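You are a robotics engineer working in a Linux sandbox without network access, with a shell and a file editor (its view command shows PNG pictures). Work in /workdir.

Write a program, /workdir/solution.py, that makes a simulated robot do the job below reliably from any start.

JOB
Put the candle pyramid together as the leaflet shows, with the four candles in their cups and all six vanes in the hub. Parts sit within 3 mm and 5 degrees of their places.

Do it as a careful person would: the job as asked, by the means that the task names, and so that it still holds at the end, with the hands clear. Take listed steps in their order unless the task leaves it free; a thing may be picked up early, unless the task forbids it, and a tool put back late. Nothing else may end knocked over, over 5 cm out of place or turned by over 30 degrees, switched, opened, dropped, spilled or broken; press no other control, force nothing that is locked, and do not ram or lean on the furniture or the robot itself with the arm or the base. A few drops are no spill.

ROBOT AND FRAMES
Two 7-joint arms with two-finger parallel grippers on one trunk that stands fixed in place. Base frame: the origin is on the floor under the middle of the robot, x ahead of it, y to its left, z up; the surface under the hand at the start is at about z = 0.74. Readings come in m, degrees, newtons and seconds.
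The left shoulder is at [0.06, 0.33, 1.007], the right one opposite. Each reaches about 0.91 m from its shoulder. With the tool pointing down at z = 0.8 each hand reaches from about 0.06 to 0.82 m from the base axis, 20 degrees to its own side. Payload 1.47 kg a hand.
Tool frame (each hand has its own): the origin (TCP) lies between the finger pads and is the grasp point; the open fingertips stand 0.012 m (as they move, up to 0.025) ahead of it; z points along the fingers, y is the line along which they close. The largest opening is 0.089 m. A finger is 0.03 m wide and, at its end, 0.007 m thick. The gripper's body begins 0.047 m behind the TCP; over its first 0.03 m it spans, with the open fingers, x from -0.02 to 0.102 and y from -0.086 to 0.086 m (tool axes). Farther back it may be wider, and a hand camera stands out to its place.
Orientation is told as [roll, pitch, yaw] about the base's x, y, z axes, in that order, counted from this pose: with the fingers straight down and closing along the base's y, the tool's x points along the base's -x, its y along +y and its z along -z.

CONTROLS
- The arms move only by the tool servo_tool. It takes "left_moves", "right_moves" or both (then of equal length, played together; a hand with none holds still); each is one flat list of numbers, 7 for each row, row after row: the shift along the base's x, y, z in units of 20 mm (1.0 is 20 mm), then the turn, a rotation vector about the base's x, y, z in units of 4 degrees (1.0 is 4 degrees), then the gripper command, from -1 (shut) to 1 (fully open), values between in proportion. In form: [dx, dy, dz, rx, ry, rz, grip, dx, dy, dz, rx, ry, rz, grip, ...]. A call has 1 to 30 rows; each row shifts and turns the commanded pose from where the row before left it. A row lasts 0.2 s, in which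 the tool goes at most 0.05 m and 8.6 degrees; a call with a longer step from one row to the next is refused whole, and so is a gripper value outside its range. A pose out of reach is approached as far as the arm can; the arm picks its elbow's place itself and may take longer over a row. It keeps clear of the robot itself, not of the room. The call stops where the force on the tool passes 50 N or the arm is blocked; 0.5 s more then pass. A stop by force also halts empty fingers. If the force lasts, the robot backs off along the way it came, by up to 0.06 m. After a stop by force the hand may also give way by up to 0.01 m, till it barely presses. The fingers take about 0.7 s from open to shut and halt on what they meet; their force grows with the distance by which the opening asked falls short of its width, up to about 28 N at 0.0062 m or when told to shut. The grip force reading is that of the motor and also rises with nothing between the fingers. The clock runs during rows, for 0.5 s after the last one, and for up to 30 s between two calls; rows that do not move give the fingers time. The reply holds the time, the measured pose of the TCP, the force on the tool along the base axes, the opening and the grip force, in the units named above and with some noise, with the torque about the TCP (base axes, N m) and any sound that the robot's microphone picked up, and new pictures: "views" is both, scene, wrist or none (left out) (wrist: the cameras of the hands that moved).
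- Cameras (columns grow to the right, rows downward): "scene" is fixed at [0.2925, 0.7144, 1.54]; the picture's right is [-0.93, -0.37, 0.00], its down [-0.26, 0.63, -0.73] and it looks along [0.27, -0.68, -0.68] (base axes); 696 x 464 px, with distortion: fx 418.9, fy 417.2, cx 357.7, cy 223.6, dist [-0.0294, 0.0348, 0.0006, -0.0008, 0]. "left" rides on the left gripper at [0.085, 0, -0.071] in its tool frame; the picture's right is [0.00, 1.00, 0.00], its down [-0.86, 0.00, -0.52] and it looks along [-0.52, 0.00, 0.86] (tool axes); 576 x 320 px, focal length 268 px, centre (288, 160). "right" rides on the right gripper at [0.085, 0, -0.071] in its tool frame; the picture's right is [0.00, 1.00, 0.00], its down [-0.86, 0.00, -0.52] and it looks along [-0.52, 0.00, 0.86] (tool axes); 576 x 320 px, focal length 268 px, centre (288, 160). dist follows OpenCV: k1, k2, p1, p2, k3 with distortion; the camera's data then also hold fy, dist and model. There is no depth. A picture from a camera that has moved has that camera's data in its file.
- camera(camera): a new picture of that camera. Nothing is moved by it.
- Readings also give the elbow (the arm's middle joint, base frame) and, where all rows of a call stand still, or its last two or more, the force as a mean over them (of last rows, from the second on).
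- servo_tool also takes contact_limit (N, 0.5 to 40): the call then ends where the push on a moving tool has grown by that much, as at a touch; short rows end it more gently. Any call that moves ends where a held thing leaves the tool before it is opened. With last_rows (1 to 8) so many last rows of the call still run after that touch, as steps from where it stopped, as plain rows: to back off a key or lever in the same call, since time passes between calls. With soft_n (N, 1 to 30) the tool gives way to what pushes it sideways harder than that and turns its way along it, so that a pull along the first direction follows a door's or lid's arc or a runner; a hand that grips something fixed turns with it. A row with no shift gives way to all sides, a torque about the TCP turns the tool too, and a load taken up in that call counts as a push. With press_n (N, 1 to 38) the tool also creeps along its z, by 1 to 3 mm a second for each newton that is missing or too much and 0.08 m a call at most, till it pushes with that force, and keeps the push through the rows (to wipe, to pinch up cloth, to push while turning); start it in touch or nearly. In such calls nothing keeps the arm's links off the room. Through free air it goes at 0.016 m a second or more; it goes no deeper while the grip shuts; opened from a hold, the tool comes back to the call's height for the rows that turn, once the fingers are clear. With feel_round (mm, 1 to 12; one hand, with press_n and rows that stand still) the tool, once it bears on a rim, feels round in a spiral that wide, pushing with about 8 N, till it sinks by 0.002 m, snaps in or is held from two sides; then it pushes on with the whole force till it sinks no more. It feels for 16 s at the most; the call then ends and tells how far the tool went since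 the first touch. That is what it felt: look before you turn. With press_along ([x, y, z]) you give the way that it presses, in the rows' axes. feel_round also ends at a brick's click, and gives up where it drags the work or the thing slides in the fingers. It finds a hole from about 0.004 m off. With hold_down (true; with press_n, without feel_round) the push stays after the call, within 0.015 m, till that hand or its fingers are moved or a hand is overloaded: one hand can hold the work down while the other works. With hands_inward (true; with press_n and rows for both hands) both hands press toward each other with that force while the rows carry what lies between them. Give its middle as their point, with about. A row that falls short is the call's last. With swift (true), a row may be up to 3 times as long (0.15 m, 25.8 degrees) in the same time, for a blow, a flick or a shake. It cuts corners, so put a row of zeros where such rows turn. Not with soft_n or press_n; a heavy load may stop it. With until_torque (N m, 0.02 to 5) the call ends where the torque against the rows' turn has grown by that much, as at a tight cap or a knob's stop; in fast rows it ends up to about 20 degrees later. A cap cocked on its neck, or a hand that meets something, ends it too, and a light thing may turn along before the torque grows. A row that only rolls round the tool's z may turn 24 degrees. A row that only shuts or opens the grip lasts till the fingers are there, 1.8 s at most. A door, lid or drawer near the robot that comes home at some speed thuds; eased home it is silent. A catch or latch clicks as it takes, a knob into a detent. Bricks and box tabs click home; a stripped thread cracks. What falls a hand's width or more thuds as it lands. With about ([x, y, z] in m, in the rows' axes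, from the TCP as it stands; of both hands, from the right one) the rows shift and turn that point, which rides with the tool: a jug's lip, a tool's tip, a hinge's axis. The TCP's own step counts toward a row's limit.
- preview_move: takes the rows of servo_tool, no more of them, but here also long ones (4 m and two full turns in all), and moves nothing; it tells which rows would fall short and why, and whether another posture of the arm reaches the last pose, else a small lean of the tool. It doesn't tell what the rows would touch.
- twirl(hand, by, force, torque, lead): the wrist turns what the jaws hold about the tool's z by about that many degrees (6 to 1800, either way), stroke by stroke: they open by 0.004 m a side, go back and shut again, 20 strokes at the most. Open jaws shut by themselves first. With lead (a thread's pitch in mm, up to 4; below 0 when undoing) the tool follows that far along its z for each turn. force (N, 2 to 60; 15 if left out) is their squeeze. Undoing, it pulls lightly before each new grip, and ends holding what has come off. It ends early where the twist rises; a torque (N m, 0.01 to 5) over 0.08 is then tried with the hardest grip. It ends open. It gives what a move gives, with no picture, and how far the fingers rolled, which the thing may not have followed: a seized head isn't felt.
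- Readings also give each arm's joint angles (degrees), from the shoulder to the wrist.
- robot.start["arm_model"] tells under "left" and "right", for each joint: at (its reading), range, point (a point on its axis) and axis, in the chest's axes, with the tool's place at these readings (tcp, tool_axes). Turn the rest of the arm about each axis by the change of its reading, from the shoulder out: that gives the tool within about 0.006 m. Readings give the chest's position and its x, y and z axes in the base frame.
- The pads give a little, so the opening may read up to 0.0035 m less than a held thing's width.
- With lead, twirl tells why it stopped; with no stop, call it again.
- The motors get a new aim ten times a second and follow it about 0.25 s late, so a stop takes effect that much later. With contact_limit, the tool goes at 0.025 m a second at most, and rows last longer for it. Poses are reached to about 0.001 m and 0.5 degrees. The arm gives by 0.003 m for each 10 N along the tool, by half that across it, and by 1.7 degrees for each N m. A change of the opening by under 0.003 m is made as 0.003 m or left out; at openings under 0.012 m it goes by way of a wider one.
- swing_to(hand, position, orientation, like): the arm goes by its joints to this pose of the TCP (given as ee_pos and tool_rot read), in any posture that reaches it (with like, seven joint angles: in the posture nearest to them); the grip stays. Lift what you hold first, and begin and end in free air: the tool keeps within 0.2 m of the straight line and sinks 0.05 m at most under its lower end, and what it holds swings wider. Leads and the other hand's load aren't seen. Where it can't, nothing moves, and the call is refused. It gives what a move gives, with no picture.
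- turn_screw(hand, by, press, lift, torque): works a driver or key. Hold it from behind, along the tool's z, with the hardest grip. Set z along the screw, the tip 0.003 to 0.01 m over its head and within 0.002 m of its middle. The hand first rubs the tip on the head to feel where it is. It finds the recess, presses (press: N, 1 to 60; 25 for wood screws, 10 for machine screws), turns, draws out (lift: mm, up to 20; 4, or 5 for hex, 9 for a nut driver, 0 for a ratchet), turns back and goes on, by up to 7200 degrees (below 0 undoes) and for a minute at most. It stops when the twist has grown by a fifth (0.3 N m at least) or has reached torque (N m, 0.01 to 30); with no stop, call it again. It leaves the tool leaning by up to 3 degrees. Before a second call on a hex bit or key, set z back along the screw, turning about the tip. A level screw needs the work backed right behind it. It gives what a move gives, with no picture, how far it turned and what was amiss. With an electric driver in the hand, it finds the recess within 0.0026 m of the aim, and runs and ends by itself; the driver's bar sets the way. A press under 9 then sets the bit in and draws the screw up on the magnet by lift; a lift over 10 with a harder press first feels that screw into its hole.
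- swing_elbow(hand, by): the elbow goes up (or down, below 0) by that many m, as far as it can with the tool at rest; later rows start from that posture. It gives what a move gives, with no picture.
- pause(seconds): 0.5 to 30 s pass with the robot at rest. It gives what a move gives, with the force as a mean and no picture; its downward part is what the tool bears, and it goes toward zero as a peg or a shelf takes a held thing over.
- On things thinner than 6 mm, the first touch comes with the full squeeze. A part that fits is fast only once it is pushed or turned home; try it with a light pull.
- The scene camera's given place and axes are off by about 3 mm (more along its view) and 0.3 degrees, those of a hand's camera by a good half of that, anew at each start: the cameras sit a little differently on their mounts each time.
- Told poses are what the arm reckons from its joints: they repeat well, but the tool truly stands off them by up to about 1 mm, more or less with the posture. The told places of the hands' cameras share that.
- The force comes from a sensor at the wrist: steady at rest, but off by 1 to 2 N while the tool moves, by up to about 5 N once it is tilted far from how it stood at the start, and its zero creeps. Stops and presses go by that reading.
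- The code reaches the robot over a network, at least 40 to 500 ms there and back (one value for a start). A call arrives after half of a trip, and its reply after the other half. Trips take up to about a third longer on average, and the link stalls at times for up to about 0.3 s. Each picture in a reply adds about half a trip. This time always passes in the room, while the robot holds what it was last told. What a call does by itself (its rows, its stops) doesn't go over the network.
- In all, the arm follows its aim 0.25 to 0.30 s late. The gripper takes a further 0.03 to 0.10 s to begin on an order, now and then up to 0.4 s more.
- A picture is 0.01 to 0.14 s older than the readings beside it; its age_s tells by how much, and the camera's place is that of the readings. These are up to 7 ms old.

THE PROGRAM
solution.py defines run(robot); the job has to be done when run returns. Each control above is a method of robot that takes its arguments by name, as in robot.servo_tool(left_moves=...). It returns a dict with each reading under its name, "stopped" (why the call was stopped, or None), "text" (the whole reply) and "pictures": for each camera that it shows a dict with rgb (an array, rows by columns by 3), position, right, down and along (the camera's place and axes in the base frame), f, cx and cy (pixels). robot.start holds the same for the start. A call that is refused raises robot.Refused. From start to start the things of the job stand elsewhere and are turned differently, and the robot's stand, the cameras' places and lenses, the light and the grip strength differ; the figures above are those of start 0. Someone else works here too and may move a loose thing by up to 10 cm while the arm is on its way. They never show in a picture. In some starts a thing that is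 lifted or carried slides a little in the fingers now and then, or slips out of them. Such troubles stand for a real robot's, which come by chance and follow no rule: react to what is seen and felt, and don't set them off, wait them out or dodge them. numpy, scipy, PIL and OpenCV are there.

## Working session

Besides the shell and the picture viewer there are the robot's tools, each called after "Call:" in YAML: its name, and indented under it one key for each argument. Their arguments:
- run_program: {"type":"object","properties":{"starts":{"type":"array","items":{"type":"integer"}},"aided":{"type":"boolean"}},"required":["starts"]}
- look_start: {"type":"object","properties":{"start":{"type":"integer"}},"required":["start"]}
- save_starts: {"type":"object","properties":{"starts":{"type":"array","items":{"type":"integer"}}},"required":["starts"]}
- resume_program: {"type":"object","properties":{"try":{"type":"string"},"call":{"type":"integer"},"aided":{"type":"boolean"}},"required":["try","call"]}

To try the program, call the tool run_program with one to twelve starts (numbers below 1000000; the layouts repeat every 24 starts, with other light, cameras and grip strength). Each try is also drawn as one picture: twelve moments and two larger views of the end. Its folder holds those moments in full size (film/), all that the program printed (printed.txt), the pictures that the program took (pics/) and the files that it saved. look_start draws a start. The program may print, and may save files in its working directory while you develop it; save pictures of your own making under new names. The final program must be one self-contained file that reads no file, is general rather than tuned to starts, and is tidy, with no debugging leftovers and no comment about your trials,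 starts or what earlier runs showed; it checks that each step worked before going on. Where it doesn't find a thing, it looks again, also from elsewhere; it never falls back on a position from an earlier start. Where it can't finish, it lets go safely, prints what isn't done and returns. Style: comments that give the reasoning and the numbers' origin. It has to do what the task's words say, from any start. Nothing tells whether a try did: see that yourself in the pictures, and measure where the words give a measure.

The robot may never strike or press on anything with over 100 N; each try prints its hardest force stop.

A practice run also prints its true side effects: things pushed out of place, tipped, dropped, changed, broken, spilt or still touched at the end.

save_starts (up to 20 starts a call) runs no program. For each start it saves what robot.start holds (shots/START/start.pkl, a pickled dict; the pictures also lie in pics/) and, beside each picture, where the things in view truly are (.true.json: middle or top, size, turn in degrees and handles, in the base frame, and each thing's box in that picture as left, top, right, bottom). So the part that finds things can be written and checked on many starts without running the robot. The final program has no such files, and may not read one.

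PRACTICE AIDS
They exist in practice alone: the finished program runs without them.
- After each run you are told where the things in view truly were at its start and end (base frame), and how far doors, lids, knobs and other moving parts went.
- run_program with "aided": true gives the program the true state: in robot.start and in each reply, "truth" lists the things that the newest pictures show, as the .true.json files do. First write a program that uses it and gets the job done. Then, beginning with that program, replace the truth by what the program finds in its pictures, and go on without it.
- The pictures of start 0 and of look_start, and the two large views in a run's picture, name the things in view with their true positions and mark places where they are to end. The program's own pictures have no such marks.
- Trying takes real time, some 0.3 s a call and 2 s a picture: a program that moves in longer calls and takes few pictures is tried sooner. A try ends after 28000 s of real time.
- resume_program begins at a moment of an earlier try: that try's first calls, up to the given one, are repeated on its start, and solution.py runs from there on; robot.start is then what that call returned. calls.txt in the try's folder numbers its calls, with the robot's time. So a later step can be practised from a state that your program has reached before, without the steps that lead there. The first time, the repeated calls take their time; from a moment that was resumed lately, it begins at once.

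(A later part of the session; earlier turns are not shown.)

View /workdir/runs/036_start3001/film.png

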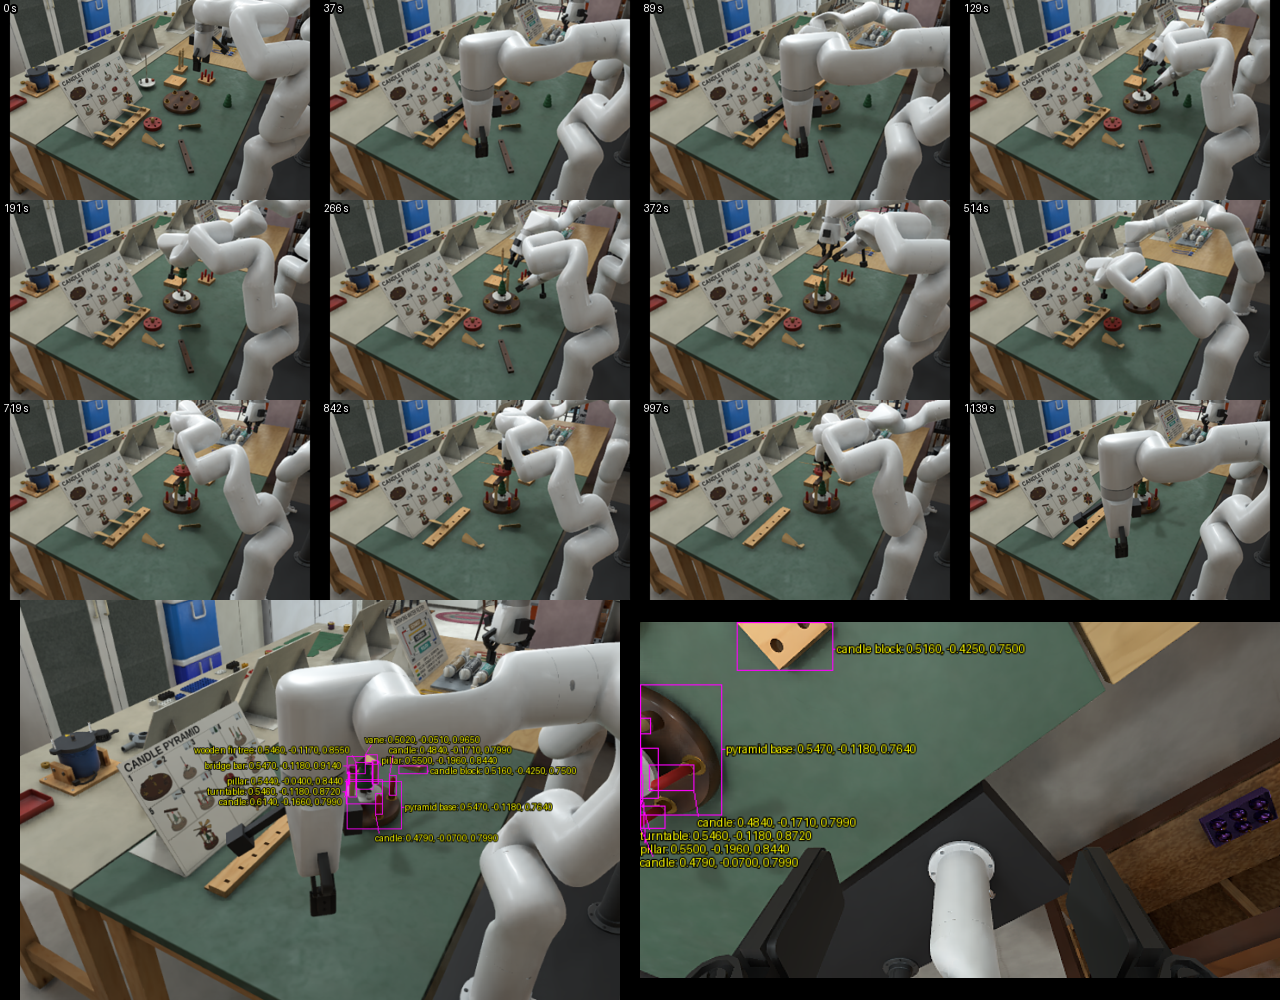

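```bash
cd /workdir; ls runs/036_start3003 runs/036_start3003/film; ls runs/036_start3003/pics | wc -l; head -c 1500 runs/036_start3003/calls.txt; cat tmp/m.py
```

```text
runs/036_start3003:
calls.txt
film
film.png
pics
printed.txt
solution.py

runs/036_start3003/film:
00_0s.png
01_36s.png
02_93s.png
03_128s.png
04_189s.png
05_280s.png
06_394s.png
07_554s.png
08_763s.png
09_892s.png
10_1048s.png
11_1207s.png
396
1 1.5 s servo_tool
2 3.4 s servo_tool
3 7.0 s swing_to
4 10.9 s swing_to
5 11.0 s preview_move
6 12.9 s servo_tool
7 13.0 s preview_move
8 14.8 s servo_tool
9 16.0 s servo_tool
10 16.2 s preview_move
11 18.9 s servo_tool
12 19.1 s camera
13 19.3 s preview_move
14 21.4 s servo_tool
15 21.5 s camera
16 21.7 s preview_move
17 23.8 s servo_tool
18 24.0 s camera
19 24.2 s preview_move
20 26.9 s servo_tool
21 27.0 s camera
22 27.2 s preview_move
23 29.3 s servo_tool
24 29.5 s camera
25 29.7 s preview_move
26 31.8 s servo_tool
27 32.0 s camera
28 32.2 s preview_move
29 35.9 s servo_tool
30 37.2 s servo_tool
31 37.4 s preview_move
32 40.0 s servo_tool
33 40.2 s camera
34 40.4 s preview_move
35 42.5 s servo_tool
36 42.6 s camera
37 42.9 s preview_move
38 45.0 s servo_tool
39 45.1 s camera
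40 45.3 s preview_move
41 48.0 s servo_tool
42 48.2 s camera
43 48.4 s preview_move
44 50.5 s servo_tool
45 50.6 s camera
46 50.9 s preview_move
47 53.0 s servo_tool
48 53.1 s camera
49 53.4 s preview_move
50 57.1 s servo_tool
51 81.5 s preview_move
52 86.4 s servo_tool
53 86.5 s camera
54 88.1 s pause
55 90.0 s servo_tool
56 93.1 s servo_tool
57 94.6 s servo_tool
58 97.0 s servo_tool
59 98.5 s pause
60 98.7 s preview_move
61 103.0 s servo_tool
62 103.5 s preview_move
63 103.6 s preview_move
64 110.5 s servo_tool
65 110.6 s preview_move
66 112.7 s servo_tool
67 112.8 s camera
68 113.0 s camera
69 115.3 s servo_tool
70 115.5 s camera
71 115.7 s camera
72 121.3 s servo_tool
73 122.4 s servo_tool
74 122import sys,cv2,numpy as np
# m.py cols scale files...
cols,sc=int(sys.argv[1]),float(sys.argv[2]);ims=[cv2.imread(f) for f in sys.argv[3:]]
h=max(i.shape[0] for i in ims);w=max(i.shape[1] for i in ims)
ims=[cv2.copyMakeBorder(i,0,h-i.shape[0],0,w-i.shape[1],0) for i in ims]
while len(ims)%cols: ims.append(ims[0]*0)
im=np.vstack([np.hstack(ims[i:i+cols]) for i in range(0,len(ims),cols)])
cv2.imwrite('/workdir/tmp/v.png',cv2.resize(im,None,fx=sc,fy=sc,interpolation=cv2.INTER_CUBIC if sc>1 else cv2.INTER_AREA))
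```

```bash
cd /workdir && cat > tmp/insp.sh <<'E'
#!/bin/bash
f=""
for r in "$@"; do f="$f $(ls $r/pics/*.png | sort -V | tail -4 | head -1)"; done
python3 tmp/m.py 3 0.85 $f
E
chmod +x tmp/insp.sh; tmp/insp.sh runs/036_*; ls runs/036_start3003/pics | sort -V | head -5;  ls runs/036_start3003/pics | sort -V | tail -5; cat runs/036_start3003/pics/$(ls runs/036_start3003/pics | grep json | sed -n 30p)
```

```text
000_left.json
000_left.png
000_right.json
000_right.png
000_scene.json
753_right.png
761_left.json
761_left.png
764_left.json
764_left.png
{"position": [0.4414, -0.2325, 0.877], "right": [-0.9969, 0.079, -0.0005], "down": [0.0198, 0.2577, 0.966], "along": [0.0764, 0.963, -0.2584], "f": 268.4, "cx": 288.0, "cy": 160.0, "age_s": 0.046}
```

View /workdir/tmp/v.png

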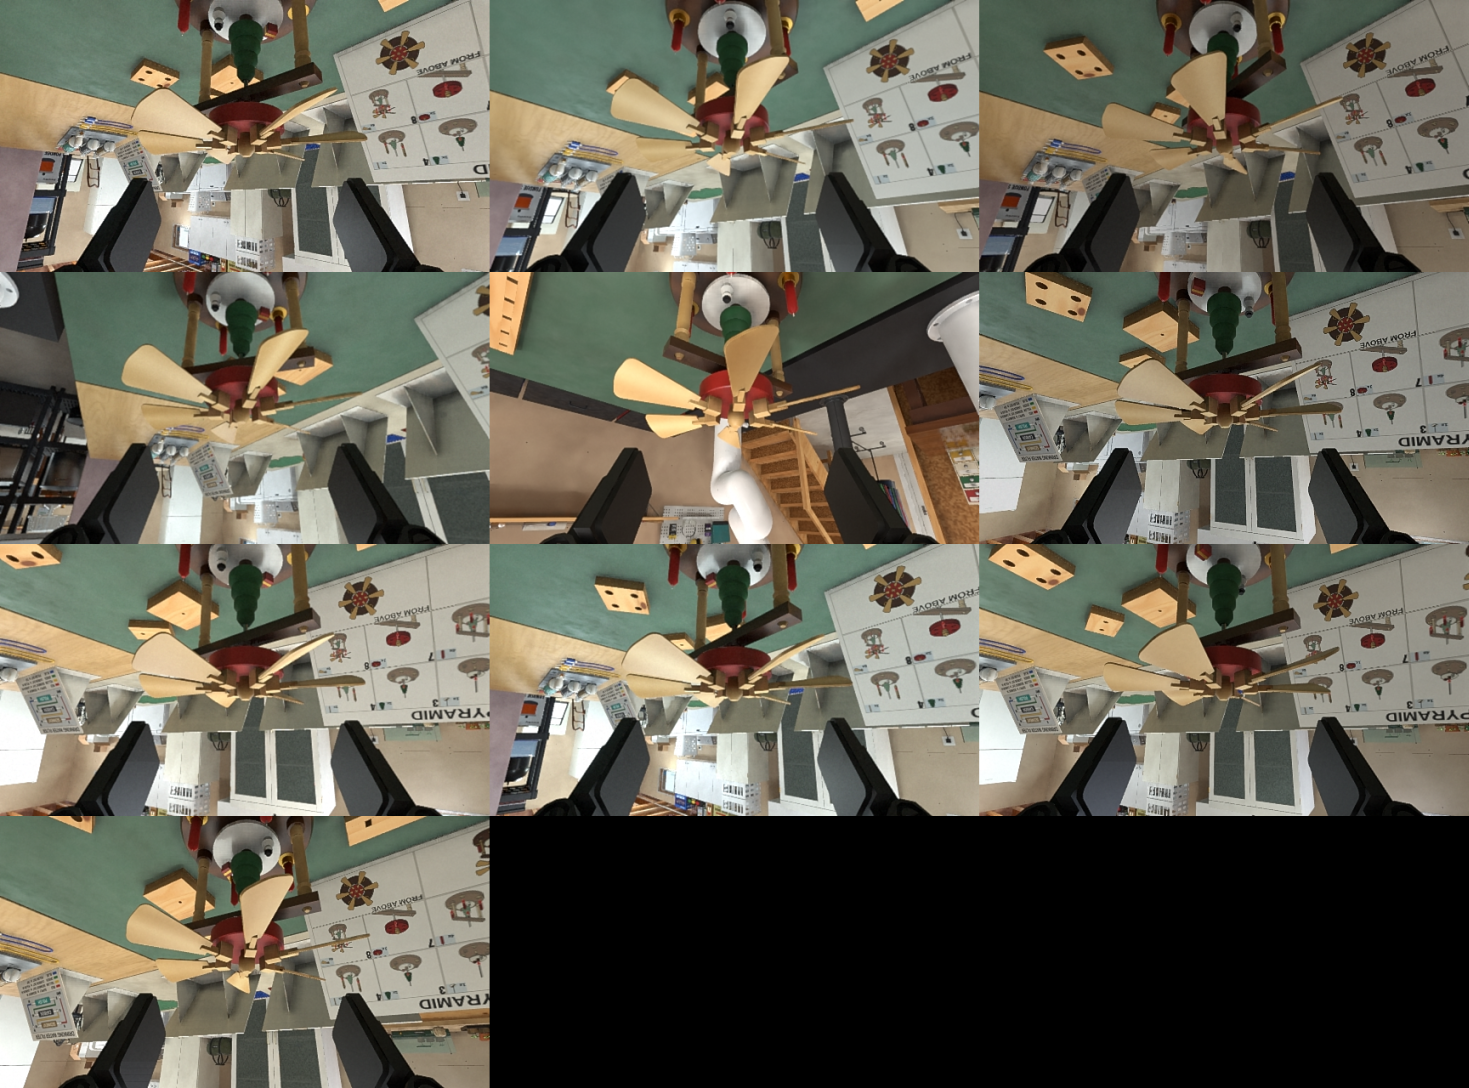

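```bash
cd /workdir && awk '$2>170 && $2<330' runs/036_start3003/calls.txt | grep -v preview | tr '\n' ';' | sed 's/ s / /g;s/servo_tool/S/g;s/camera/C/g'; ls runs/036_start3003/pics/*.png | sort -V | xargs -n1 basename | sed -n 30,75p | tr '\n' ' '; cat src/e_motion.py
```

```text
103 171.9 S;104 172.0 C;105 172.2 C;106 179.1 S;107 185.8 S;108 188.4 S;109 189.5 S;110 189.6 C;111 189.8 C;112 191.5 S;113 194.5 S;114 194.6 C;115 194.8 C;118 203.3 S;120 206.2 S;122 209.6 S;123 209.8 C;124 211.3 pause;125 213.2 S;126 216.3 S;127 218.0 S;128 220.6 S;129 222.0 pause;131 227.0 S;134 234.2 S;136 236.9 S;137 237.0 C;138 237.2 C;139 239.5 S;140 239.7 C;141 239.8 C;142 247.8 S;143 248.9 S;144 249.1 C;145 249.3 C;146 254.0 S;147 256.9 S;148 257.1 C;149 257.3 C;151 260.1 S;152 260.2 C;153 260.4 C;155 264.4 S;156 265.8 swing_elbow;159 272.8 S;161 275.7 S;162 277.0 S;164 279.8 S;165 279.9 C;167 282.3 S;168 282.4 C;170 284.7 S;171 284.9 C;173 287.8 S;174 288.0 C;176 290.3 S;177 290.4 C;179 292.7 S;180 292.9 C;182 296.8 S;183 298.1 S;185 300.9 S;186 301.1 C;188 303.4 S;189 303.5 C;191 305.8 S;192 306.0 C;194 308.9 S;195 309.1 C;197 311.4 S;198 311.5 C;200 313.9 S;201 314.1 C;203 318.2 S;205 326.1 S;206 326.2 C;207 327.8 pause;208 329.7 S;132_right.png 133_left.png 136_right.png 137_left.png 146_right.png 162_right.png 163_left.png 165_right.png 166_left.png 170_right.png 171_left.png 174_right.png 175_left.png 178_right.png 179_left.png 193_right.png 196_right.png 199_right.png 202_right.png 205_right.png 208_right.png 215_left.png 218_left.png 221_left.png 224_left.png 227_left.png 231_left.png 236_right.png 248_right.png 249_left.png 252_right.png 253_left.png 256_right.png 257_left.png 260_right.png 261_left.png 271_left.png 283_left.png 284_right.png 286_left.png 287_right.png 289_left.png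 290_right.png 294_left.png 295_right.png 298_left.png 

# ---------------------------------------------------------------------------
# The arms: what they can reach, what they would touch, and moving them.
# ---------------------------------------------------------------------------

# Link measures, read from robot.start["arm_model"].
UPPER_ARM, FOREARM, FOREARM_BEND = 0.2977, 0.3512, np.radians(12.75)
WRIST_OFFSET, WRIST_TO_TCP = 0.076, 0.2468
# Near its end stop (175) the last joint makes the arm throw its elbow about.
ROLL_LIMIT = 155
MOST_ROWS = 30  # in one call
TOOL_DOWN = turn("x", 180)  # fingers down, camera towards +x
READING_ZERO = np.diag([-1.0, 1.0, -1.0])  # the tool's axes where its angles read zero


class Trouble(Exception):
    """A step didn't work out; the caller tries it another way or gives up."""


@dataclass
class Posture:
    strain: np.ndarray  # 0 for an easy posture, over 1 where it can't be reached
    roll: np.ndarray  # angle of the last joint
    elbow: np.ndarray
    wrist: np.ndarray


class Arm:
    def __init__(self, name, start):
        self.name = name
        self.side = 1 if name == "left" else -1
        chest = frame(start["chest position"], np.array(start["chest axes"]).T)
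        self.shoulder = carry(chest, start["arm_model"][name]["point"][0])
        self.mount = np.eye(4)  # from the camera's told pose to its true one
        self.grip_command = 1.0
        self.held = None  # the part in the fingers ...
        self.hold = None  # ... its pose in the tool's frame ...
        self.grip = None  # ... and the grip that it was taken with
        self.read(start)
        # It waits beside the mat, where the other arm never needs to go.
        self.rest = frame(self.shoulder + (0.25, 0.2 * self.side, 0.09)) @ turn("z", 40 * self.side) @ TOOL_DOWN

    def read(self, reply):
        angles = reply[f"{self.name}_tool_rot"]
        self.tool = frame(reply[f"{self.name}_ee_pos"],
                          Rotation.from_euler("xyz", angles, degrees=True).as_matrix() @ READING_ZERO)
        self.opening = reply[f"{self.name}_gripper_width"]
        self.force = np.array(reply[f"{self.name}_wrist_force"])
        self.joints = reply[f"{self.name}_joint angles"]
        self.elbow = np.array(reply[f"{self.name}_elbow"])
        if self.held:
            self.held.pose = self.tool @ self.hold

    @property
    def grip_now(self):
        """The grip as it has turned out."""
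        return replace(self.grip, tool=inverse(self.hold))

    @property
    def outline(self):
        """What of the hand may stand in the other camera's way."""
        return [(finger_shadow(round(self.opening, 3)), self.tool), (HAND_BODY, self.tool)]

    def posture(self, tools):
        """The elbow-up posture for each of an array of tool poses."""
        def across(v, axis):
            return unit(v - np.sum(v * axis, axis=-1, keepdims=True) * axis)

        tool_x, tool_z = tools[:, :3, 0], tools[:, :3, 2]
        flange = tools[:, :3, 3] - WRIST_TO_TCP * tool_z
        offset = across(flange - self.shoulder, tool_z)
        # The wrist's sideways offset lies in the plane of forearm and tool, so iterate.
        for _ in range(12):
            wrist = flange - WRIST_OFFSET * offset
            span = np.linalg.norm(wrist - self.shoulder, axis=1, keepdims=True)
            line = (wrist - self.shoulder) / span
            along = np.clip((UPPER_ARM ** 2 - FOREARM ** 2 + span ** 2) / (2 * span), -UPPER_ARM, UPPER_ARM)
            above = across(UP, line)
            elbow = self.shoulder + along * line + np.sqrt(UPPER_ARM ** 2 - along ** 2) * above
            link = unit(wrist - elbow)
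            axis = np.cos(FOREARM_BEND) * link + np.sin(FOREARM_BEND) * np.cross(np.cross(above, line), link)
            previous, offset = offset, unit(offset + across(axis, tool_z))
        roll = np.degrees(np.arctan2(np.sum(np.cross(offset, tool_x) * tool_z, axis=1),
                                     np.sum(offset * tool_x, axis=1)))
        bend = angle_between(axis, tool_z)
        out, from_other = (np.hypot(*(wrist - self.shoulder * (1, side, 1))[:, :2].T) for side in (1, -1))
        strain = np.max([(span[:, 0] - 0.56) / (UPPER_ARM + FOREARM - 0.006 - 0.56),  # stretched out
                         (0.22 - out) / 0.08,  # folded over the shoulder
                         (0.33 - from_other) / 0.08,  # up against the other arm's shoulder
                         (np.abs(roll) - 110) / (ROLL_LIMIT - 110),
                         (35 - bend) / 20, (bend - 120) / 30,  # the wrist straight or doubled up
                         (offset[:, 2] * -1 - 0.5) / 0.3,  # the wrist flipped over
                         angle_between(previous, offset) / 1.0,
                         np.zeros(len(tools))], axis=0)
        return Posture(strain, roll, elbow, wrist)

    def spheres(self, tools, opening):
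        """Centres of the spheres that fill hand and arm for each pose, their radii and room."""
        hand, posture = hand_spheres(round(opening, 3)), self.posture(tools)
        centres = np.einsum("nij,kj->nki", tools[:, :3, :3], hand[:, :3]) + tools[:, None, :3, 3]
        flange = tools[:, :3, 3] - WRIST_TO_TCP * tools[:, :3, 2]
        links = [flange] + [posture.wrist + share * (posture.elbow - posture.wrist) for share in np.linspace(0, 1, 6)]
        links += [(posture.elbow + self.shoulder) / 2]
        radii = [0.048, 0.07] + [0.06] * 6
        return (np.concatenate([centres, np.stack(links, axis=1)], axis=1),
                np.r_[hand[:, 3], radii], np.r_[hand[:, 4], [0.015] * len(links)])


@functools.lru_cache(maxsize=None)
def part_spheres(kind):
    """Small spheres over a part's surface, for checking where it is carried."""
    shape = SHAPES[kind]
    points = np.vstack([shape.corners, shape.surface[0]])
    return points[np.unique(np.round(points / 0.014), axis=0, return_index=True)[1]]


def glide(start, end, extra_turns=0, step=0.012, degrees=3.0):
    """Poses on the straight way from start to end. The turn is split into one about the
    vertical and a tip, so that what is upright at both ends stays upright."""
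    x, y, z, w = Rotation.from_matrix(end[:3, :3] @ start[:3, :3].T).as_quat(canonical=True)
    about_vertical = np.degrees(2 * np.arctan2(z, w))
    tip = as_step(turn("z", -about_vertical) @ frame(axes=end[:3, :3] @ start[:3, :3].T))[3:]
    about_vertical += 360 * extra_turns
    count = int(max(gap(start, end) / step, np.hypot(about_vertical, np.degrees(np.linalg.norm(tip))) / degrees)) + 1
    shares = np.arange(1, count + 1)[:, None] / count
    poses = np.tile(np.eye(4), (count, 1, 1))
    poses[:, :3, 3] = start[:3, 3] + shares * (end[:3, 3] - start[:3, 3])
    turns = Rotation.from_rotvec(shares * UP * about_vertical, degrees=True) * Rotation.from_rotvec(shares * tip)
    poses[:, :3, :3] = turns.as_matrix() @ start[:3, :3]
    return poses


def paced(poses, speed):
    """One pose for each row of a move along these poses, at up to `speed` (m a row), easing in and out."""
    poses = np.array(poses)
    turns = Rotation.from_matrix(poses[:, :3, :3])
    moves = np.c_[np.diff(poses[:, :3, 3], axis=0) / speed,
                  (turns[1:] * turns[:-1].inv()).as_rotvec(degrees=True) / 7]  # a row may turn 8.6 degrees
    steps = np.linalg.norm(moves.reshape(-1, 2, 3), axis=2).max(axis=1)
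    # The arm cuts corners, so a right angle is given one more row on either side.
    corners = np.r_[0, angle_between(moves[1:], moves[:-1]) / 90 * (np.minimum(steps[1:], steps[:-1]) > 0.01), 0]
    progress = np.r_[0, np.cumsum(steps + corners[1:] + corners[:-1] + 1e-6)]
    count = int(np.ceil(progress[-1])) + 2
    pace = np.minimum(np.minimum(np.arange(count) + 1, count - np.arange(count) - 0.5) / 2.2, 1)
    marks = np.minimum(np.cumsum(pace) / pace.sum(), 1) * progress[-1]
    return [frame([np.interp(mark, progress, poses[:, k, 3]) for k in range(3)], axes)
            for mark, axes in zip(marks, Slerp(progress, turns)(marks).as_matrix())] + [poses[-1]]


class Router:
    """Ways through free air for one arm, from where it is to a goal. A way is a list of poses."""

    def __init__(self, rig, arm, goal, opening):
        self.arm, self.ends = arm, np.array([arm.tool, goal])
        self.room = functools.partial(rig.room, arm, opening=opening, loaded=bool(arm.held))
        self.random = np.random.default_rng(len(rig.failures))
        # Near its ends a way may be as tight or as stretched as they are themselves.
        self.strain_allowed = max(1.0, arm.posture(self.ends).strain.max() + 0.03)
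        self.end_room = np.minimum(self.room(self.ends), 0.012) - 0.002

    def free_count(self, poses):
        """How many of these poses the arm can go through, one after the other."""
        along = self.arm.posture(poses)
        easy = (along.strain < self.strain_allowed) & (np.abs(np.diff(along.roll, prepend=along.roll[0])) < 40)
        poses = poses[:np.cumprod(easy).sum()]
        from_ends = cdist(poses[:, :3, 3], self.ends[:, :3, 3])
        wanted = np.minimum((self.end_room + 0.15 * np.maximum(from_ends - 0.02, 0)).min(axis=1), 0.02)
        return np.cumprod(self.room(poses) >= wanted).sum() if len(poses) else 0

    def direct(self, a, b):
        """The straight way after a up to b if it is free, turning whichever way round the wrist can."""
        for way in (np.concatenate([[a], glide(a, b, extra_turns)]) for extra_turns in (0, 1, -1)):
            if self.arm.posture(way).strain.max() < self.strain_allowed and self.free_count(way) == len(way):
                return list(way[1:])
        return None

    def random_aim(self):
        """A pose somewhere between the ends and the resting place, tilted as one of the ends is."""
        places = np.vstack([self.ends[:, :3, 3], self.arm.rest[:3, 3]])
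        aim = turn("z", self.random.normal(0, self.random.choice((5, 30, 120)))) @ self.random.choice(self.ends)
        aim[:3, 3] = self.random.uniform(places.min(axis=0) - (0.05, 0.15, 0), places.max(axis=0) + (0.1, 0.15, 0.2))
        return aim

    def shortened(self, way):
        """The way with its detours cut off."""
        for skip in np.unique(np.linspace(1, len(way) - 1, 12).astype(int))[::-1] if len(way) > 2 else []:
            cut = self.direct(way[0], way[skip]) if skip > 1 else way[1:2]
            if cut:
                return way[:1] + cut[:-1] + self.shortened(way[skip:])
        return way

    def search(self, a, b):
        """Grow free ways from both poses towards random aims, until a straight one joins two of them."""
        def nearest(ways, pose):
            differences = (np.array([way[-1] for way in ways]) - pose) * (0.08, 0.08, 0.08, 1)
            return ways[np.argmin(np.sum(differences ** 2, axis=(1, 2)))]

        trees = [[a]], [[b]]
        for side in (0, 1) * 200:
            aim = self.random_aim()
            way = nearest(trees[side], aim)
            onward = glide(way[-1], aim)[:20]
            count = self.free_count(np.concatenate([way[-1:], onward])) - 2
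            trees[side].extend(way + list(onward[:steps]) for steps in range(count, 0, -3))
            if count > 0:
                way = way + list(onward[:count])
                back = nearest(trees[1 - side], way[-1])[::-1]
                joint = self.direct(way[-1], back[0])
                if joint:
                    way = self.shortened(self.shortened(way + joint + back[1:])[::-1])
                    return way if side else way[::-1]
        return None

    def ways(self):
        """The shortest way, then some that lead past an easy pose in front of the shoulder."""
        def between(a, b):
            return self.direct(a, b) or self.search(a, b)

        way = between(*self.ends)
        if way:
            yield way
        for x, y, z in ((0.38, 0, 0.15), (0.36, -0.15, 0.22), (0.32, 0.15, 0.2)):
            via = frame(self.arm.shoulder + (x, y * self.arm.side, z)) @ TOOL_DOWN
            first = self.free_count(via[None]) and between(self.ends[0], via)
            second = first and between(via, self.ends[1])
            if second:
                yield first + second


class Rig:
    """The robot, and the things it knows of."""

    def __init__(self, robot):
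        self.robot = robot
        self.arms = [Arm(name, robot.start) for name in ("right", "left")]
        self.parts = []
        self.mat = None  # its near right and far left corners
        self.room_made = False
        self.failures = []  # the arm and tool pose of each try at a part or a seat that came to nothing

    def other(self, arm):
        return self.arms[1 - self.arms.index(arm)]

    def all_of(self, *kinds):
        return [part for part in self.parts if part.kind in kinds]

    def one(self, kind):
        return self.all_of(kind)[0]

    def blockers(self, *apart_from):
        return [(part.shape, part.pose) for part in self.parts if part not in apart_from]

    def times_failed(self, arm, tools):
        """For each of an array of tool poses, how often one much like it has come to nothing."""
        return sum((np.linalg.norm(tools[..., :3, 3] - pose[:3, 3], axis=-1) < 0.015)
                   & (np.sum(tools[..., :3, :3] * pose[:3, :3], axis=-2).min(axis=-1) > np.cos(np.radians(20)))
                   for failed, pose in self.failures if failed is arm)

    # --- What a pose would cost -------------------------------------------

    def room(self, arm, tools, opening, ignore=(), loaded=False, other_tool=None):
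        """The least spare room (m) of hand and arm at each pose; below zero is too close.

        With `loaded`, the part in the hand counts too. The other arm is taken
        where it stands, or at `other_tool` (a pose and an opening).
        """
        if len(tools) > 100:  # in batches, to keep the tables of distances small
            return np.concatenate([self.room(arm, half, opening, ignore, loaded, other_tool)
                                   for half in np.array_split(tools, 2)])
        centres, radii, keep = arm.spheres(tools, opening)
        # Only the fingers go lower than the wooden holders, which are under 30 mm high.
        floor = TABLE + np.where(radii > 0.011, 0.028, 0.0)
        if loaded:
            points = carry(arm.hold, part_spheres(arm.held.kind))
            carried = np.einsum("nij,kj->nki", tools[:, :3, :3], points) + tools[:, None, :3, 3]
            centres = np.concatenate([centres, carried], axis=1)
            radii, keep = np.r_[radii, np.full(len(points), 0.004)], np.r_[keep, np.full(len(points), 0.002)]
            floor = np.r_[floor, np.full(len(points), TABLE)]
            ignore = (*ignore, arm.held)
        need = radii + keep
        spare = np.minimum((centres[..., 2] - floor - need).min(axis=1), 0.03)
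        flat, within = centres.reshape(-1, 3), np.tile(need + 0.03, len(tools))
        for part in self.parts:
            if part not in ignore:
                distance = part.shape.distance(carry(inverse(part.pose), flat), within)
                spare = np.minimum(spare, (distance.reshape(len(tools), -1) - need).min(axis=1))
        other = self.other(arm)
        other_pose, other_opening = other_tool or (other.tool, other.opening)
        theirs, their_radii, their_keep = other.spheres(other_pose[None], other_opening)
        apart = cdist(flat, theirs[0]) - (their_radii + their_keep)
        return np.minimum(spare, (apart.min(axis=1).reshape(len(tools), -1) - need).min(axis=1))

    def cost(self, arm, tools, opening, **surroundings):
        """A price for each pose: infinite where it is out of reach or too close to something.
        No grip turns out quite as planned, so the limits are a little wider once a part is held."""
        most_strain, least_room = (1.04, -1.5 * MM) if arm.held else (1.0, 0.0)
        strain = arm.posture(tools).strain
        price = np.full(len(tools), np.inf)
        fit = strain < most_strain
        if fit.any():
            spare = self.room(arm, tools[fit], opening, **surroundings)
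            price[fit] = np.where(spare > least_room, 2 * strain[fit] ** 2 + 2 * np.exp(-spare / 0.005), np.inf)
        return price

    # --- Commands -----------------------------------------------------------

    def note(self, reply):
        """Take in a reply's readings. A part that has slipped out has to be found again."""
        for arm in self.arms:
            arm.read(reply)
        for arm in self.arms:
            # The thinnest thing held, a vane's blade, keeps the fingers 2 mm apart.
            if arm.held and arm.opening < MM:
                part, arm.held = arm.held, None
                self.parts.remove(part)
                raise Trouble(f"the {part.kind} has slipped out of the {arm.name} hand")
        return reply

    def rows(self, arm, poses):
        """The moves that lead through these poses, as an argument for the robot."""
        rows = []
        for previous, pose in zip([arm.tool, *poses], poses):
            turned = Rotation.from_matrix(pose[:3, :3] @ previous[:3, :3].T).as_rotvec(degrees=True)
            rows += [*(pose[:3, 3] - previous[:3, 3]) / 0.02, *turned / 4, arm.grip_command]
        return {f"{arm.name}_moves": np.round(rows, 5).tolist()}

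    def send(self, arm, poses, slack=0.006, **options):
        """Run through these poses, one row each. Returns why the robot stopped, if it did."""
        for first in range(0, len(poses), MOST_ROWS):
            batch = poses[first:first + MOST_ROWS]
            reply = self.robot.servo_tool(**self.rows(arm, batch), **options)
            sent(self, arm, batch, reply)  #D
            if self.note(reply)["stopped"] or gap(arm.tool, batch[-1]) > slack:
                return reply["stopped"] or "it fell short"
        return None

    def move(self, arm, poses, slack=0.006):
        stopped = self.send(arm, poses, slack)
        if stopped:
            raise Trouble(f"the {arm.name} arm didn't get where it was sent ({stopped})")

    def straight(self, arm, goal, speed=0.012, slack=0.006):
        self.move(arm, paced([arm.tool, *glide(arm.tool, goal)], speed), slack)

    def feel(self, arm, offsets, limit=4.0):
        """Creep through these offsets from where the tool is, one row each, and tell whether a touch
        stopped it. The stop comes a row late and each millimetre adds 3 N, so rows are kept short."""
        return bool(self.send(arm, [frame(offset) @ arm.tool for offset in offsets], contact_limit=limit))

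    def in_reach(self, arm, way):
        """Ask the robot, which knows its joints' ends and its own body."""
        poses = way[::-((len(way) - 1) // MOST_ROWS + 1)][::-1]
        text = self.robot.preview_move(**self.rows(arm, poses))["text"]
        if "fall short" in text: dbg("      preview:", len(way), text[:300])  #D
        return "fall short" not in text

    def lift_elbow(self, arm):
        """The elbow tends to sag sideways on a long move, where it wasn't planned for."""
        if arm.elbow[2] < arm.posture(arm.tool[None]).elbow[0, 2] - 0.015:
            reply = self.robot.swing_elbow(hand=arm.name, by=0.2)
            sent(self, arm, [arm.tool], reply)  #D
            self.note(reply)

    def try_travel(self, arm, goal, opening=None, then=None):
        """Go to the goal if there is a free way, and the arm can go on from there to the
        pose `then`. An empty hand takes up this opening on the way.

        An arm that can't follow its rows strays from the free way, so the very rows of each call are
        previewed. A long way takes several calls; where the rest of it fails, another is looked for.
        """
        onward, ahead = [] if then is None else list(glide(goal, then, step=0.03)), []
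        for _ in range(8):
            ways = itertools.chain([ahead] * bool(ahead), Router(self, arm, goal, opening or arm.opening).ways())
            choices = (paced([arm.tool, *way], 0.028 if arm.held else 0.04) for way in ways)
            rows = next((rows for rows in choices if self.in_reach(arm, rows + onward)
                         and (len(rows + onward) <= MOST_ROWS or self.in_reach(arm, rows[:MOST_ROWS]))), None)
            if rows is None:
                break
            if opening:
                arm.grip_command = 2 * opening / FULL_OPENING - 1
            self.move(arm, rows[:MOST_ROWS])
            self.lift_elbow(arm)
            ahead = rows[MOST_ROWS:]
            if not ahead:
                return True
        dbg("      no route", arm.name, goal[:3, 3].round(3))  #D
        self.failures += [(arm, pose) for pose in onward[-1:]]
        return False

    def park(self, arm):
        """Take the arm to its resting place; the other goes first if it stands in the way."""
        def gets_there(arm):
            return gap(arm.tool, arm.rest) < 0.02 or self.try_travel(arm, arm.rest)

        if not (gets_there(arm) or gets_there(self.other(arm)) and gets_there(arm)):
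            raise Trouble(f"no free way back for the {arm.name} arm")

    def set_opening(self, arm, opening):
        arm.grip_command = float(np.clip(2 * opening / FULL_OPENING - 1, -1, 1))
        self.send(arm, [arm.tool] * 3)

    def load_on(self, arm):
        """The downward force on the tool, as a mean."""
        self.note(self.robot.pause(seconds=0.8))
        return -arm.force[2]

    def unwind(self):
        """The arms may start with the last joint near its stop: swing each to an easy posture."""
        for arm in self.arms:
            # A swing may sink by 0.05 m, and the leaflet reaches to 0.27 m over the mat.
            self.straight(arm, shift(z=max(0, TABLE + 0.38 - arm.tool[2, 3])) @ arm.tool, 0.03)
        for arm in sorted(self.arms, key=lambda arm: -arm.side * arm.tool[1, 3]):
            goal = shift(z=0.04) @ arm.rest
            angles = Rotation.from_matrix(goal[:3, :3] @ READING_ZERO).as_euler("xyz", degrees=True)
            self.note(self.robot.swing_to(hand=arm.name, position=goal[:3, 3].tolist(), orientation=angles.tolist(),
                                          like=[-40, -35, 0, 125, 0, 90, 0]))

    def snap(self, arm):
        reply = self.robot.camera(camera=arm.name)
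        view = View(reply["pictures"][arm.name], arm, self.other(arm))
        seen(view, reply)  #D
        return view
```

```bash
cd /workdir/runs/036_start3003/pics && python3 /workdir/tmp/m.py 2 1.2 165_right.png 166_left.png 170_right.png 171_left.png 174_right.png 175_left.png 178_right.png 236_right.png
```

```text
(no output)
```

View /workdir/tmp/v.png

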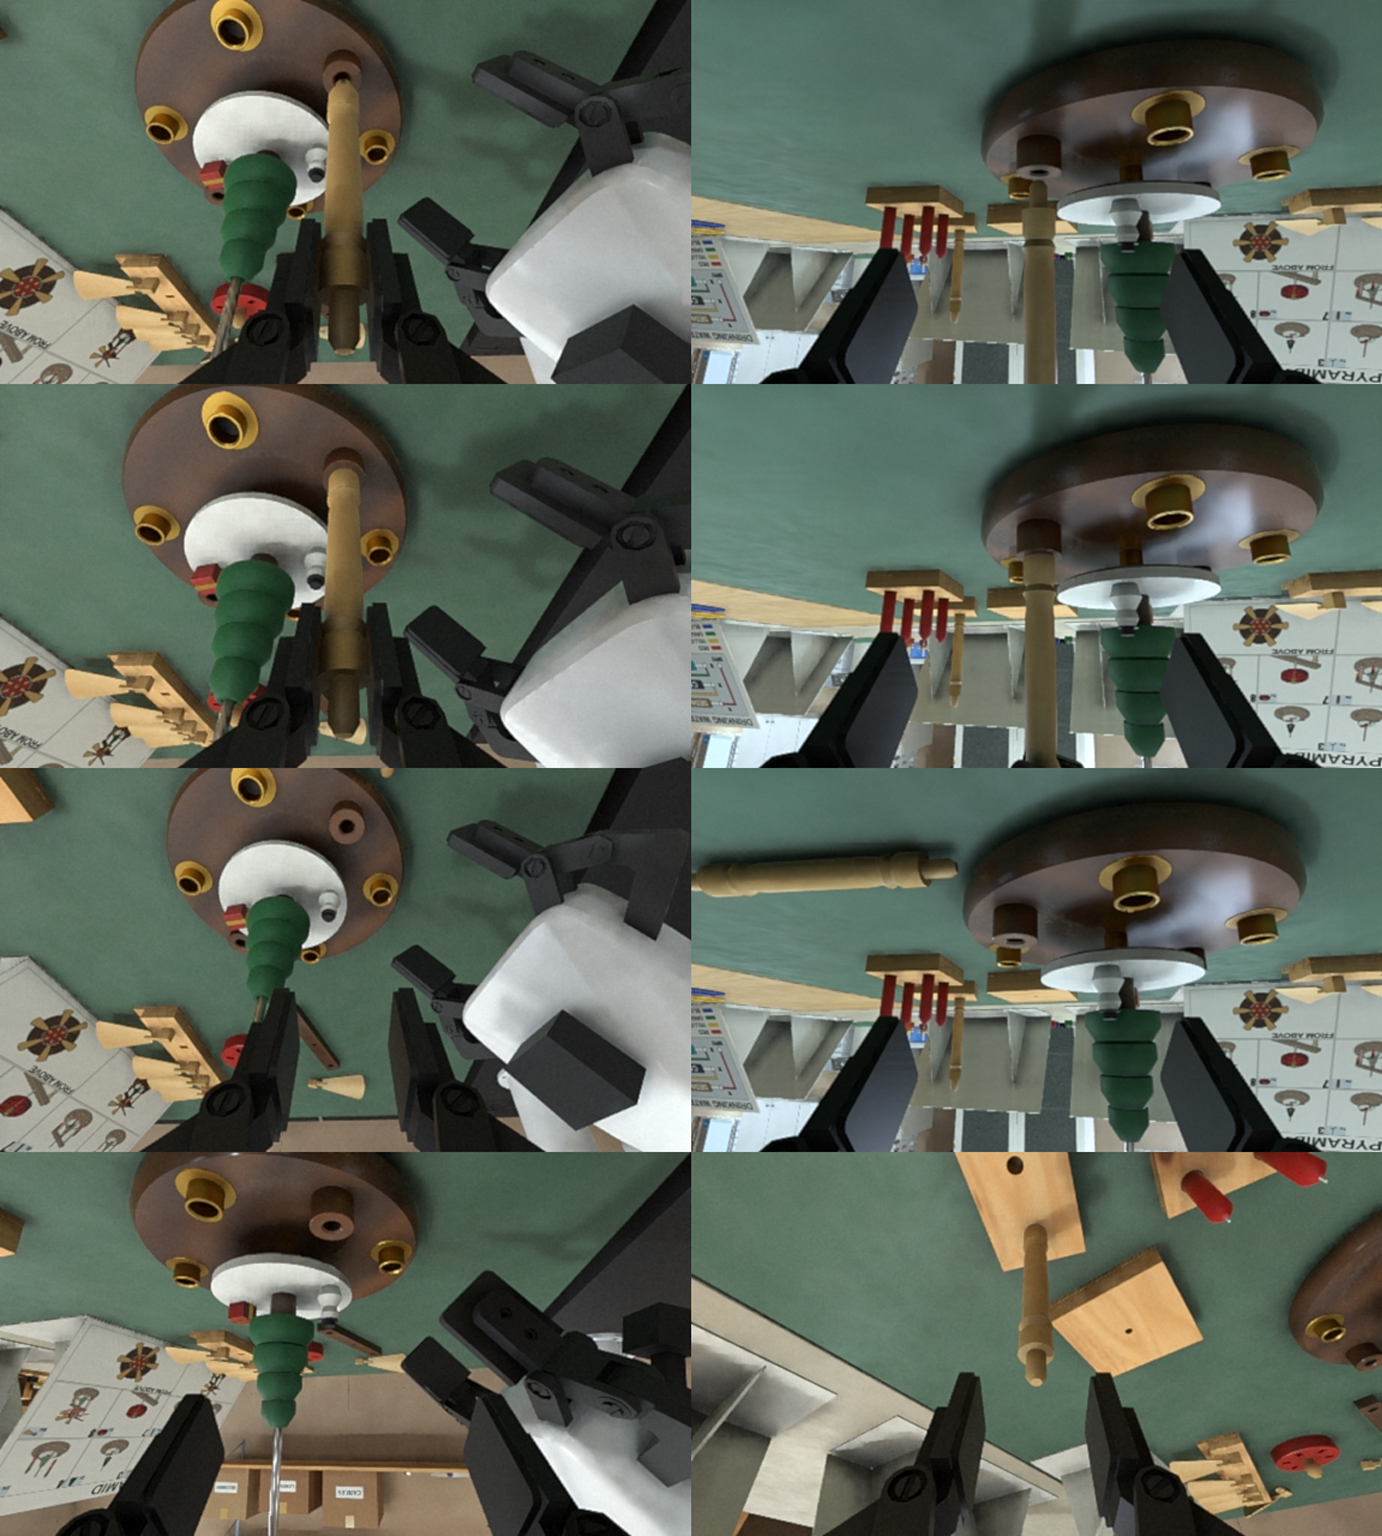

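```bash
cd /workdir && cat runs/034_start2021/solution.py | tail -40; cat runs/033_start2021/printed.txt | head -30; cat runs/034_start2021/printed.txt | head -30; sed -n 1,120p src/f_plan.py
```

```text
import numpy as np
from scipy.spatial.transform import Rotation
def show(tag,r):
    tr=r.get('truth'); tr=(tr['things'] if isinstance(tr,dict) else tr) or []
    if 'time' in r: print(tag,'t %.1f'%r['time'],np.round(r['right_ee_pos'],4),r['right_tool_rot'],'F',r['right_wrist_force'],'T',r['right_wrist_torque'],'w',r['right_gripper_width'],r['stopped'])
    if tag!='back': print('     ',[(t['centre'],t.get('tilt')) for t in tr if t['name'] in('pillar','pyramid base')])
def run(robot):
    r=robot.start; show('start',r)
    g=2*0.036/0.089-1
    show('cam',robot.camera(camera='left')); show('cam',robot.camera(camera='right'))
    R=Rotation.from_euler('xyz',r['right_tool_rot'],degrees=True).as_matrix()@np.diag([-1,1,-1])
    for i in range(4):
        r=robot.servo_tool(right_moves=[*(-R[:,2]*0.0075/0.02),0,0,0,g]*2); show('back',r)
        show('cam',robot.camera(camera='right'))
start t 297.1 [0.658  0.1153 0.9096] [-0.3, -43.7, 3.1] F [-0.5, -0.7, 2.7] T [0.01, -0.07, 0.04] w 0.0175 [24.8, 41.7, 23.0, 82.4, -70.7, 40.7, -95.4] None
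      pyramid base [0.665, 0.038, 0.764] 0
      pillar [0.662, 0.116, 0.845] 1
      pillar [0.669, -0.04, 0.844] 0
[0.6621, 0.1835, 0.8525] [0.5, -43.9, -90.5] [1.4, 0.7, 0.2]
pause t 300.8 [0.6579 0.1154 0.9096] [-0.3, -43.8, 3.1] F [-0.4, -0.6, 2.5] T [0.02, -0.12, 0.04] w 0.0175 [24.8, 41.7, 23.0, 82.4, -70.7, 40.6, -95.4] None
      pyramid base [0.665, 0.038, 0.764] 0
      pillar [0.662, 0.116, 0.845] 1
      pillar [0.669, -0.04, 0.844] 0
open t 302.3 [0.6583 0.1145 0.9085] [-0.3, -43.8, 3.1] F [-0.4, -0.2, 0.0] T [0.0, -0.05, 0.02] w 0.0355 [24.8, 41.7, 22.9, 82.5, -70.8, 40.5, -95.3] None
      pyramid base [0.665, 0.038, 0.764] 0
      pillar [0.661, 0.116, 0.845] 0
      pillar [0.669, -0.04, 0.844] 0
355
right_finger_force: 0.2
right_joint angles: [24.8, 41.7, 22.9, 82.5, -70.8, 40.5, -95.3]
right_elbow: [0.2611, -0.2151, 1.1929]
right joints allow a turn about the tool's z of: [340.0, -80.0]
chest position: [0.0001, 0.0001, 1.0071]
chest axes: [[1.0, 0.0, 0.0], [0.0, 1.0, 0.0], [0.0, 0.0, 1.0]]
Traceback (most recent call last):
  File "solution.py", line 14, in run
    show('cam',robot.camera(camera='left')); show('cam',robot.camera(camera='right'))
    ~~~~^^^^^^^^^^^^^^^^^^^^^^^^^^^^^^^^^^^
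  File "solution.py", line 5, in show
    print(tag,'t %.1f'%r['time'],np.round(r['right_ee_pos'],4),r['right_tool_rot'],'F',r['right_wrist_force'],'T',r['right_wrist_torque'],'w',r['right_gripper_width'],r['right_joint angles'],r['stopped'])
start t 302.1 [0.6583 0.1146 0.9084] [-0.3, -43.8, 3.1] F [-0.5, -0.3, 0.1] T [0.02, -0.05, 0.03] w 0.0355 None
      [([0.663, 0.034, 0.764], 0), ([0.641, 0.107, 0.851], 12), ([0.67, -0.043, 0.845], 1)]
      [([0.663, 0.034, 0.764], 0), ([0.641, 0.107, 0.851], 12), ([0.67, -0.045, 0.845], 1)]
      [([0.663, 0.034, 0.764], 0), ([0.641, 0.107, 0.851], 12), ([0.671, -0.045, 0.845], 1)]
back t 303.6 [0.6477 0.1143 0.9192] [-0.3, -43.8, 3.1] F [-0.5, -0.4, -0.2] T [0.02, -0.07, 0.03] w 0.0355 None
      [([0.663, 0.034, 0.764], 0), ([0.64, 0.107, 0.851], 12), ([0.671, -0.044, 0.845], 1)]
back t 305.1 [0.6376 0.1137 0.9294] [-0.3, -43.7, 3.1] F [0.0, -0.4, 0.1] T [0.04, 0.0, 0.04] w 0.0355 None
      [([0.663, 0.034, 0.764], 0), ([0.64, 0.108, 0.851], 12), ([0.67, -0.045, 0.845], 1)]
back t 306.4 [0.6266 0.1137 0.9405] [-0.3, -43.8, 3.1] F [-0.5, -0.6, 0.2] T [0.06, -0.02, 0.05] w 0.0355 None
      [([0.663, 0.034, 0.764], 0), ([0.64, 0.108, 0.851], 12), ([0.67, -0.044, 0.845], 0)]
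back t 307.8 [0.6167 0.1131 0.9513] [-0.3, -43.8, 3.1] F [-0.2, -0.4, 0.4] T [0.02, 0.01, 0.04] w 0.0355 None
      [([0.663, 0.034, 0.764], 0), ([0.64, 0.108, 0.851], 12), ([0.67, -0.044, 0.845], 0)]


# ---------------------------------------------------------------------------
# Planning: which hand takes a part, how, and which seat it goes to.
# ---------------------------------------------------------------------------

# The leaflet's steps in their order: what carries the part, its poses there, how far it slides in.
BAR_SEAT = SOCKET_TOP + PILLAR_LENGTH - 2 * PILLAR_TENON
SHAFT_OVER_BAR = BASE_TOP + SHAFT_LENGTH - BAR_SEAT
STEPS = {
    "turntable": ("base", [shift(z=BASE_TOP * MM)], BEARING_TOP - BASE_TOP),
    "tree": ("turntable", [shift(z=COLLAR_TOP * MM)], SHAFT_LENGTH - COLLAR_TOP),
    "pillar": ("base", [frame(np.r_[at, SOCKET_TOP - PILLAR_TENON] * MM) for at in SOCKETS], PILLAR_TENON),
    "bar": ("base", [shift(z=BAR_SEAT * MM)], SHAFT_OVER_BAR),
    "candle": ("base", [frame(np.r_[at, BASE_TOP] * MM) for at in CUPS], CUP_TOP - BASE_TOP),
    # The bar guides the shaft's top, and is much easier to see than the shaft itself.
    "hub": ("bar", [shift(z=(SHAFT_OVER_BAR - HUB_BORE) * MM)], HUB_BORE),
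    "vane": ("hub", [turn("z", angle) @ shift(SLOT_RADIUS * MM, 0, HUB_TOP * MM) for angle in range(0, 360, 60)],
             VANE_TENON)}
STAND_OFF = 0.06  # the fingers come and go along this straight way
HOVER = 0.025  # a part is brought this far over its seat's mouth, and lifted as far clear of a holder
LIFT = 0.022 + HOVER  # the turntable stands deepest in its holder


def free_seats(rig, kind):
    carrier, poses, depth = STEPS[kind]
    taken = [part.seat.local for part in rig.all_of(kind) if part.seat]
    return [Seat(rig.one(carrier), pose, depth * MM) for pose in poses if all(gap(pose, other) > 0.01 for other in taken)]


@functools.lru_cache(maxsize=None)
def spins(kind):
    """The turns about its z that make no difference to a part in its seat or in the fingers."""
    return np.array([turn("z", angle) for angle in range(0, 360, {"vane": 360, "bar": 180}.get(kind, 15))])


@functools.lru_cache(maxsize=None)
def symmetries(kind):
    """Pillars and the bar are also the same upside down."""
    middle = frame(SHAPES[kind].middle)
    flipped = middle @ turn("x", 180) @ inverse(middle) @ spins(kind)
    return np.concatenate([spins(kind), flipped]) if kind in ("pillar", "bar") else spins(kind)


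@dataclass(eq=False)
class Grip:
    tool: np.ndarray  # the tool's pose in the part's frame
    width: float  # of the part between the pads
    opening: float  # of the fingers as they come to it
    release: float  # and as they leave it in its seat; None if it can't be seated with this grip
    price: float
    rough: bool = False  # the pads don't lie flat on it, so it may turn as they close

    def spun(self, spin):
        return replace(self, tool=spin @ self.tool)

    def clears(self, shape):
        """Whether the open hand stays off the part itself."""
        hand = hand_spheres(round(self.opening, 3))
        return np.all(shape.distance(carry(self.tool, hand[:, :3]), np.full(len(hand), 0.06)) > hand[:, 3] + 0.002)


def grip_at(tips, lean, width, spare, release, price, within=np.eye(4)):
    """A grip that closes along y of the frame `within`, with the middle of the fingertips
    at `tips` (x and z, mm) and the fingers leaning from straight down towards +x."""
    tool = shift(tips[0] * MM, 0, tips[1] * MM) @ turn("y", -lean) @ TOOL_DOWN @ shift(z=-fingertip(width * MM))
    return Grip(within @ tool, width * MM, (width + spare) * MM, release and (width + release) * MM, price)


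def corner_offsets(lean):
    """How far a corner of the 30 mm wide fingertip lies beside and under its middle."""
    return 15 * abs(np.cos(np.radians(lean))), 15 * abs(np.sin(np.radians(lean)))


def round_grips(low, width, lying_height, leans=range(-45, 61, 15)):
    """Grips on a round part that reach down to z = low. The more the fingers lean, the farther
    past the axis they go, except for a part that lies on the mat: there they stop short of it."""
    for lean in leans:
        beside, under = corner_offsets(lean)
        past = np.sign(lean) * (abs(lean) / 3 - 15 + beside)
        # Fingers that lean forwards hide the part's foot from their own camera.
        yield grip_at((past, low + under), lean, width, 22, 18, (max(lean, 0) / 60) ** 2 + (lean / 90) ** 2)
    for lean in (-60, 45, 60, 75, 90):
        beside, under = corner_offsets(lean)
        yield grip_at((np.sign(lean) * (lying_height - 2 - beside), low + under), lean, width, 22, 18, 3.0)


def bar_grips():
    """Beside the middle hole, where the shaft comes through."""
    for x, lean in itertools.product((-40, 40), range(-45, 61, 15)):
        yield grip_at((x, 2.5 + corner_offsets(lean)[1]), lean, 23.6, 22, 18, (lean / 40) ** 2)


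def vane_grips():
    """A vane goes into the hub held by its block. One that lies on its side
    is taken by the blade and passed to the other hand."""
    for side, lean in itertools.product((1, -1), range(-45, 46, 15)):
        facing, under = turn("z", 90 - 90 * side), corner_offsets(lean)[1]
        # The fingers must fit between the blade's root and the blocks of the next vanes.
        for outward in (0.5, 2.5):
            yield grip_at((side * outward + 0.12 * lean, 3 + under), lean, 12, 16, 4, (lean / 35) ** 2, facing)
        for edge, x, depth in itertools.product((90, -90), (60, 78), (-4, 2)):
            across = BLADE @ shift(x * MM) @ turn("x", edge) @ facing
            yield grip_at((0, under - depth), lean, 2, 13, None, 0.3 - depth / 10 + (lean / 45) ** 2, across)


@functools.lru_cache(maxsize=None)
def grips(kind):
    # The heights leave the pads on the widest stretch near each part's top. The
    # tree is held from the side, because the shaft comes up through its tip.
    found = {"turntable": round_grips(178, 6, 9), "tree": round_grips(36.5, 32, 14, (-60, -45, -35, 50, 60, 70)),
             "pillar": round_grips(116, 18, 9), "candle": round_grips(38, 14, 7), "hub": round_grips(26, 19.6, 14),
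             "bar": bar_grips(), "vane": vane_grips()}[kind]
    return [grip for grip in found if grip.clears(SHAPES[kind])]


def rough_grips(rig, part, count=60000):
    """Grips drawn at random for a part that lies awkwardly. The fingers come from above and stay
    off the mat; their pads meet the part at two opposite spots, well inside their edges."""
    if tilt(part.pose) < 10 and over_mat(part) > 0.003:
```

```bash
cd /workdir && cat > solution.py <<'E'
import numpy as np, time
from scipy.spatial.transform import Rotation
def show(tag,r):
    tr=r.get('truth'); tr=(tr['things'] if isinstance(tr,dict) else tr) or []
    if 'time' in r: print(tag,'t %.1f'%r['time'],np.round(r['right_ee_pos'],4),r['right_tool_rot'],'F',r['right_wrist_force'],'T',r['right_wrist_torque'],'w',r['right_gripper_width'],r['right_finger_force'],r['stopped'],[l for l in r['text'].splitlines() if 'sound' in l or 'hear' in l])
    print('     ',[(t['centre'],t.get('tilt')) for t in tr if t['name'] in('pillar','pyramid base')])
def run(robot):
    r=robot.start; show('start',r)
    g=2*0.036/0.0888-1
    time.sleep(3.0)
    r=robot.servo_tool(right_moves=[0,0,0,0,0,0,round(g,5)]*3,views='wrist'); show('open',r)
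    for i in range(3):
        show('cam',robot.camera(camera='left'))
        show('p',robot.pause(seconds=0.5))
E
for r in runs/031_*; do grep -A12 "lowered" $r/printed.txt | grep -B12 "SEATED pillar" | grep -c "guess pillar"; done; grep -B14 -m1 "SEATED pillar" runs/031_start49/printed.txt | cut -c1-200
```

```text
0
0
0
0
0
0
0
0
```

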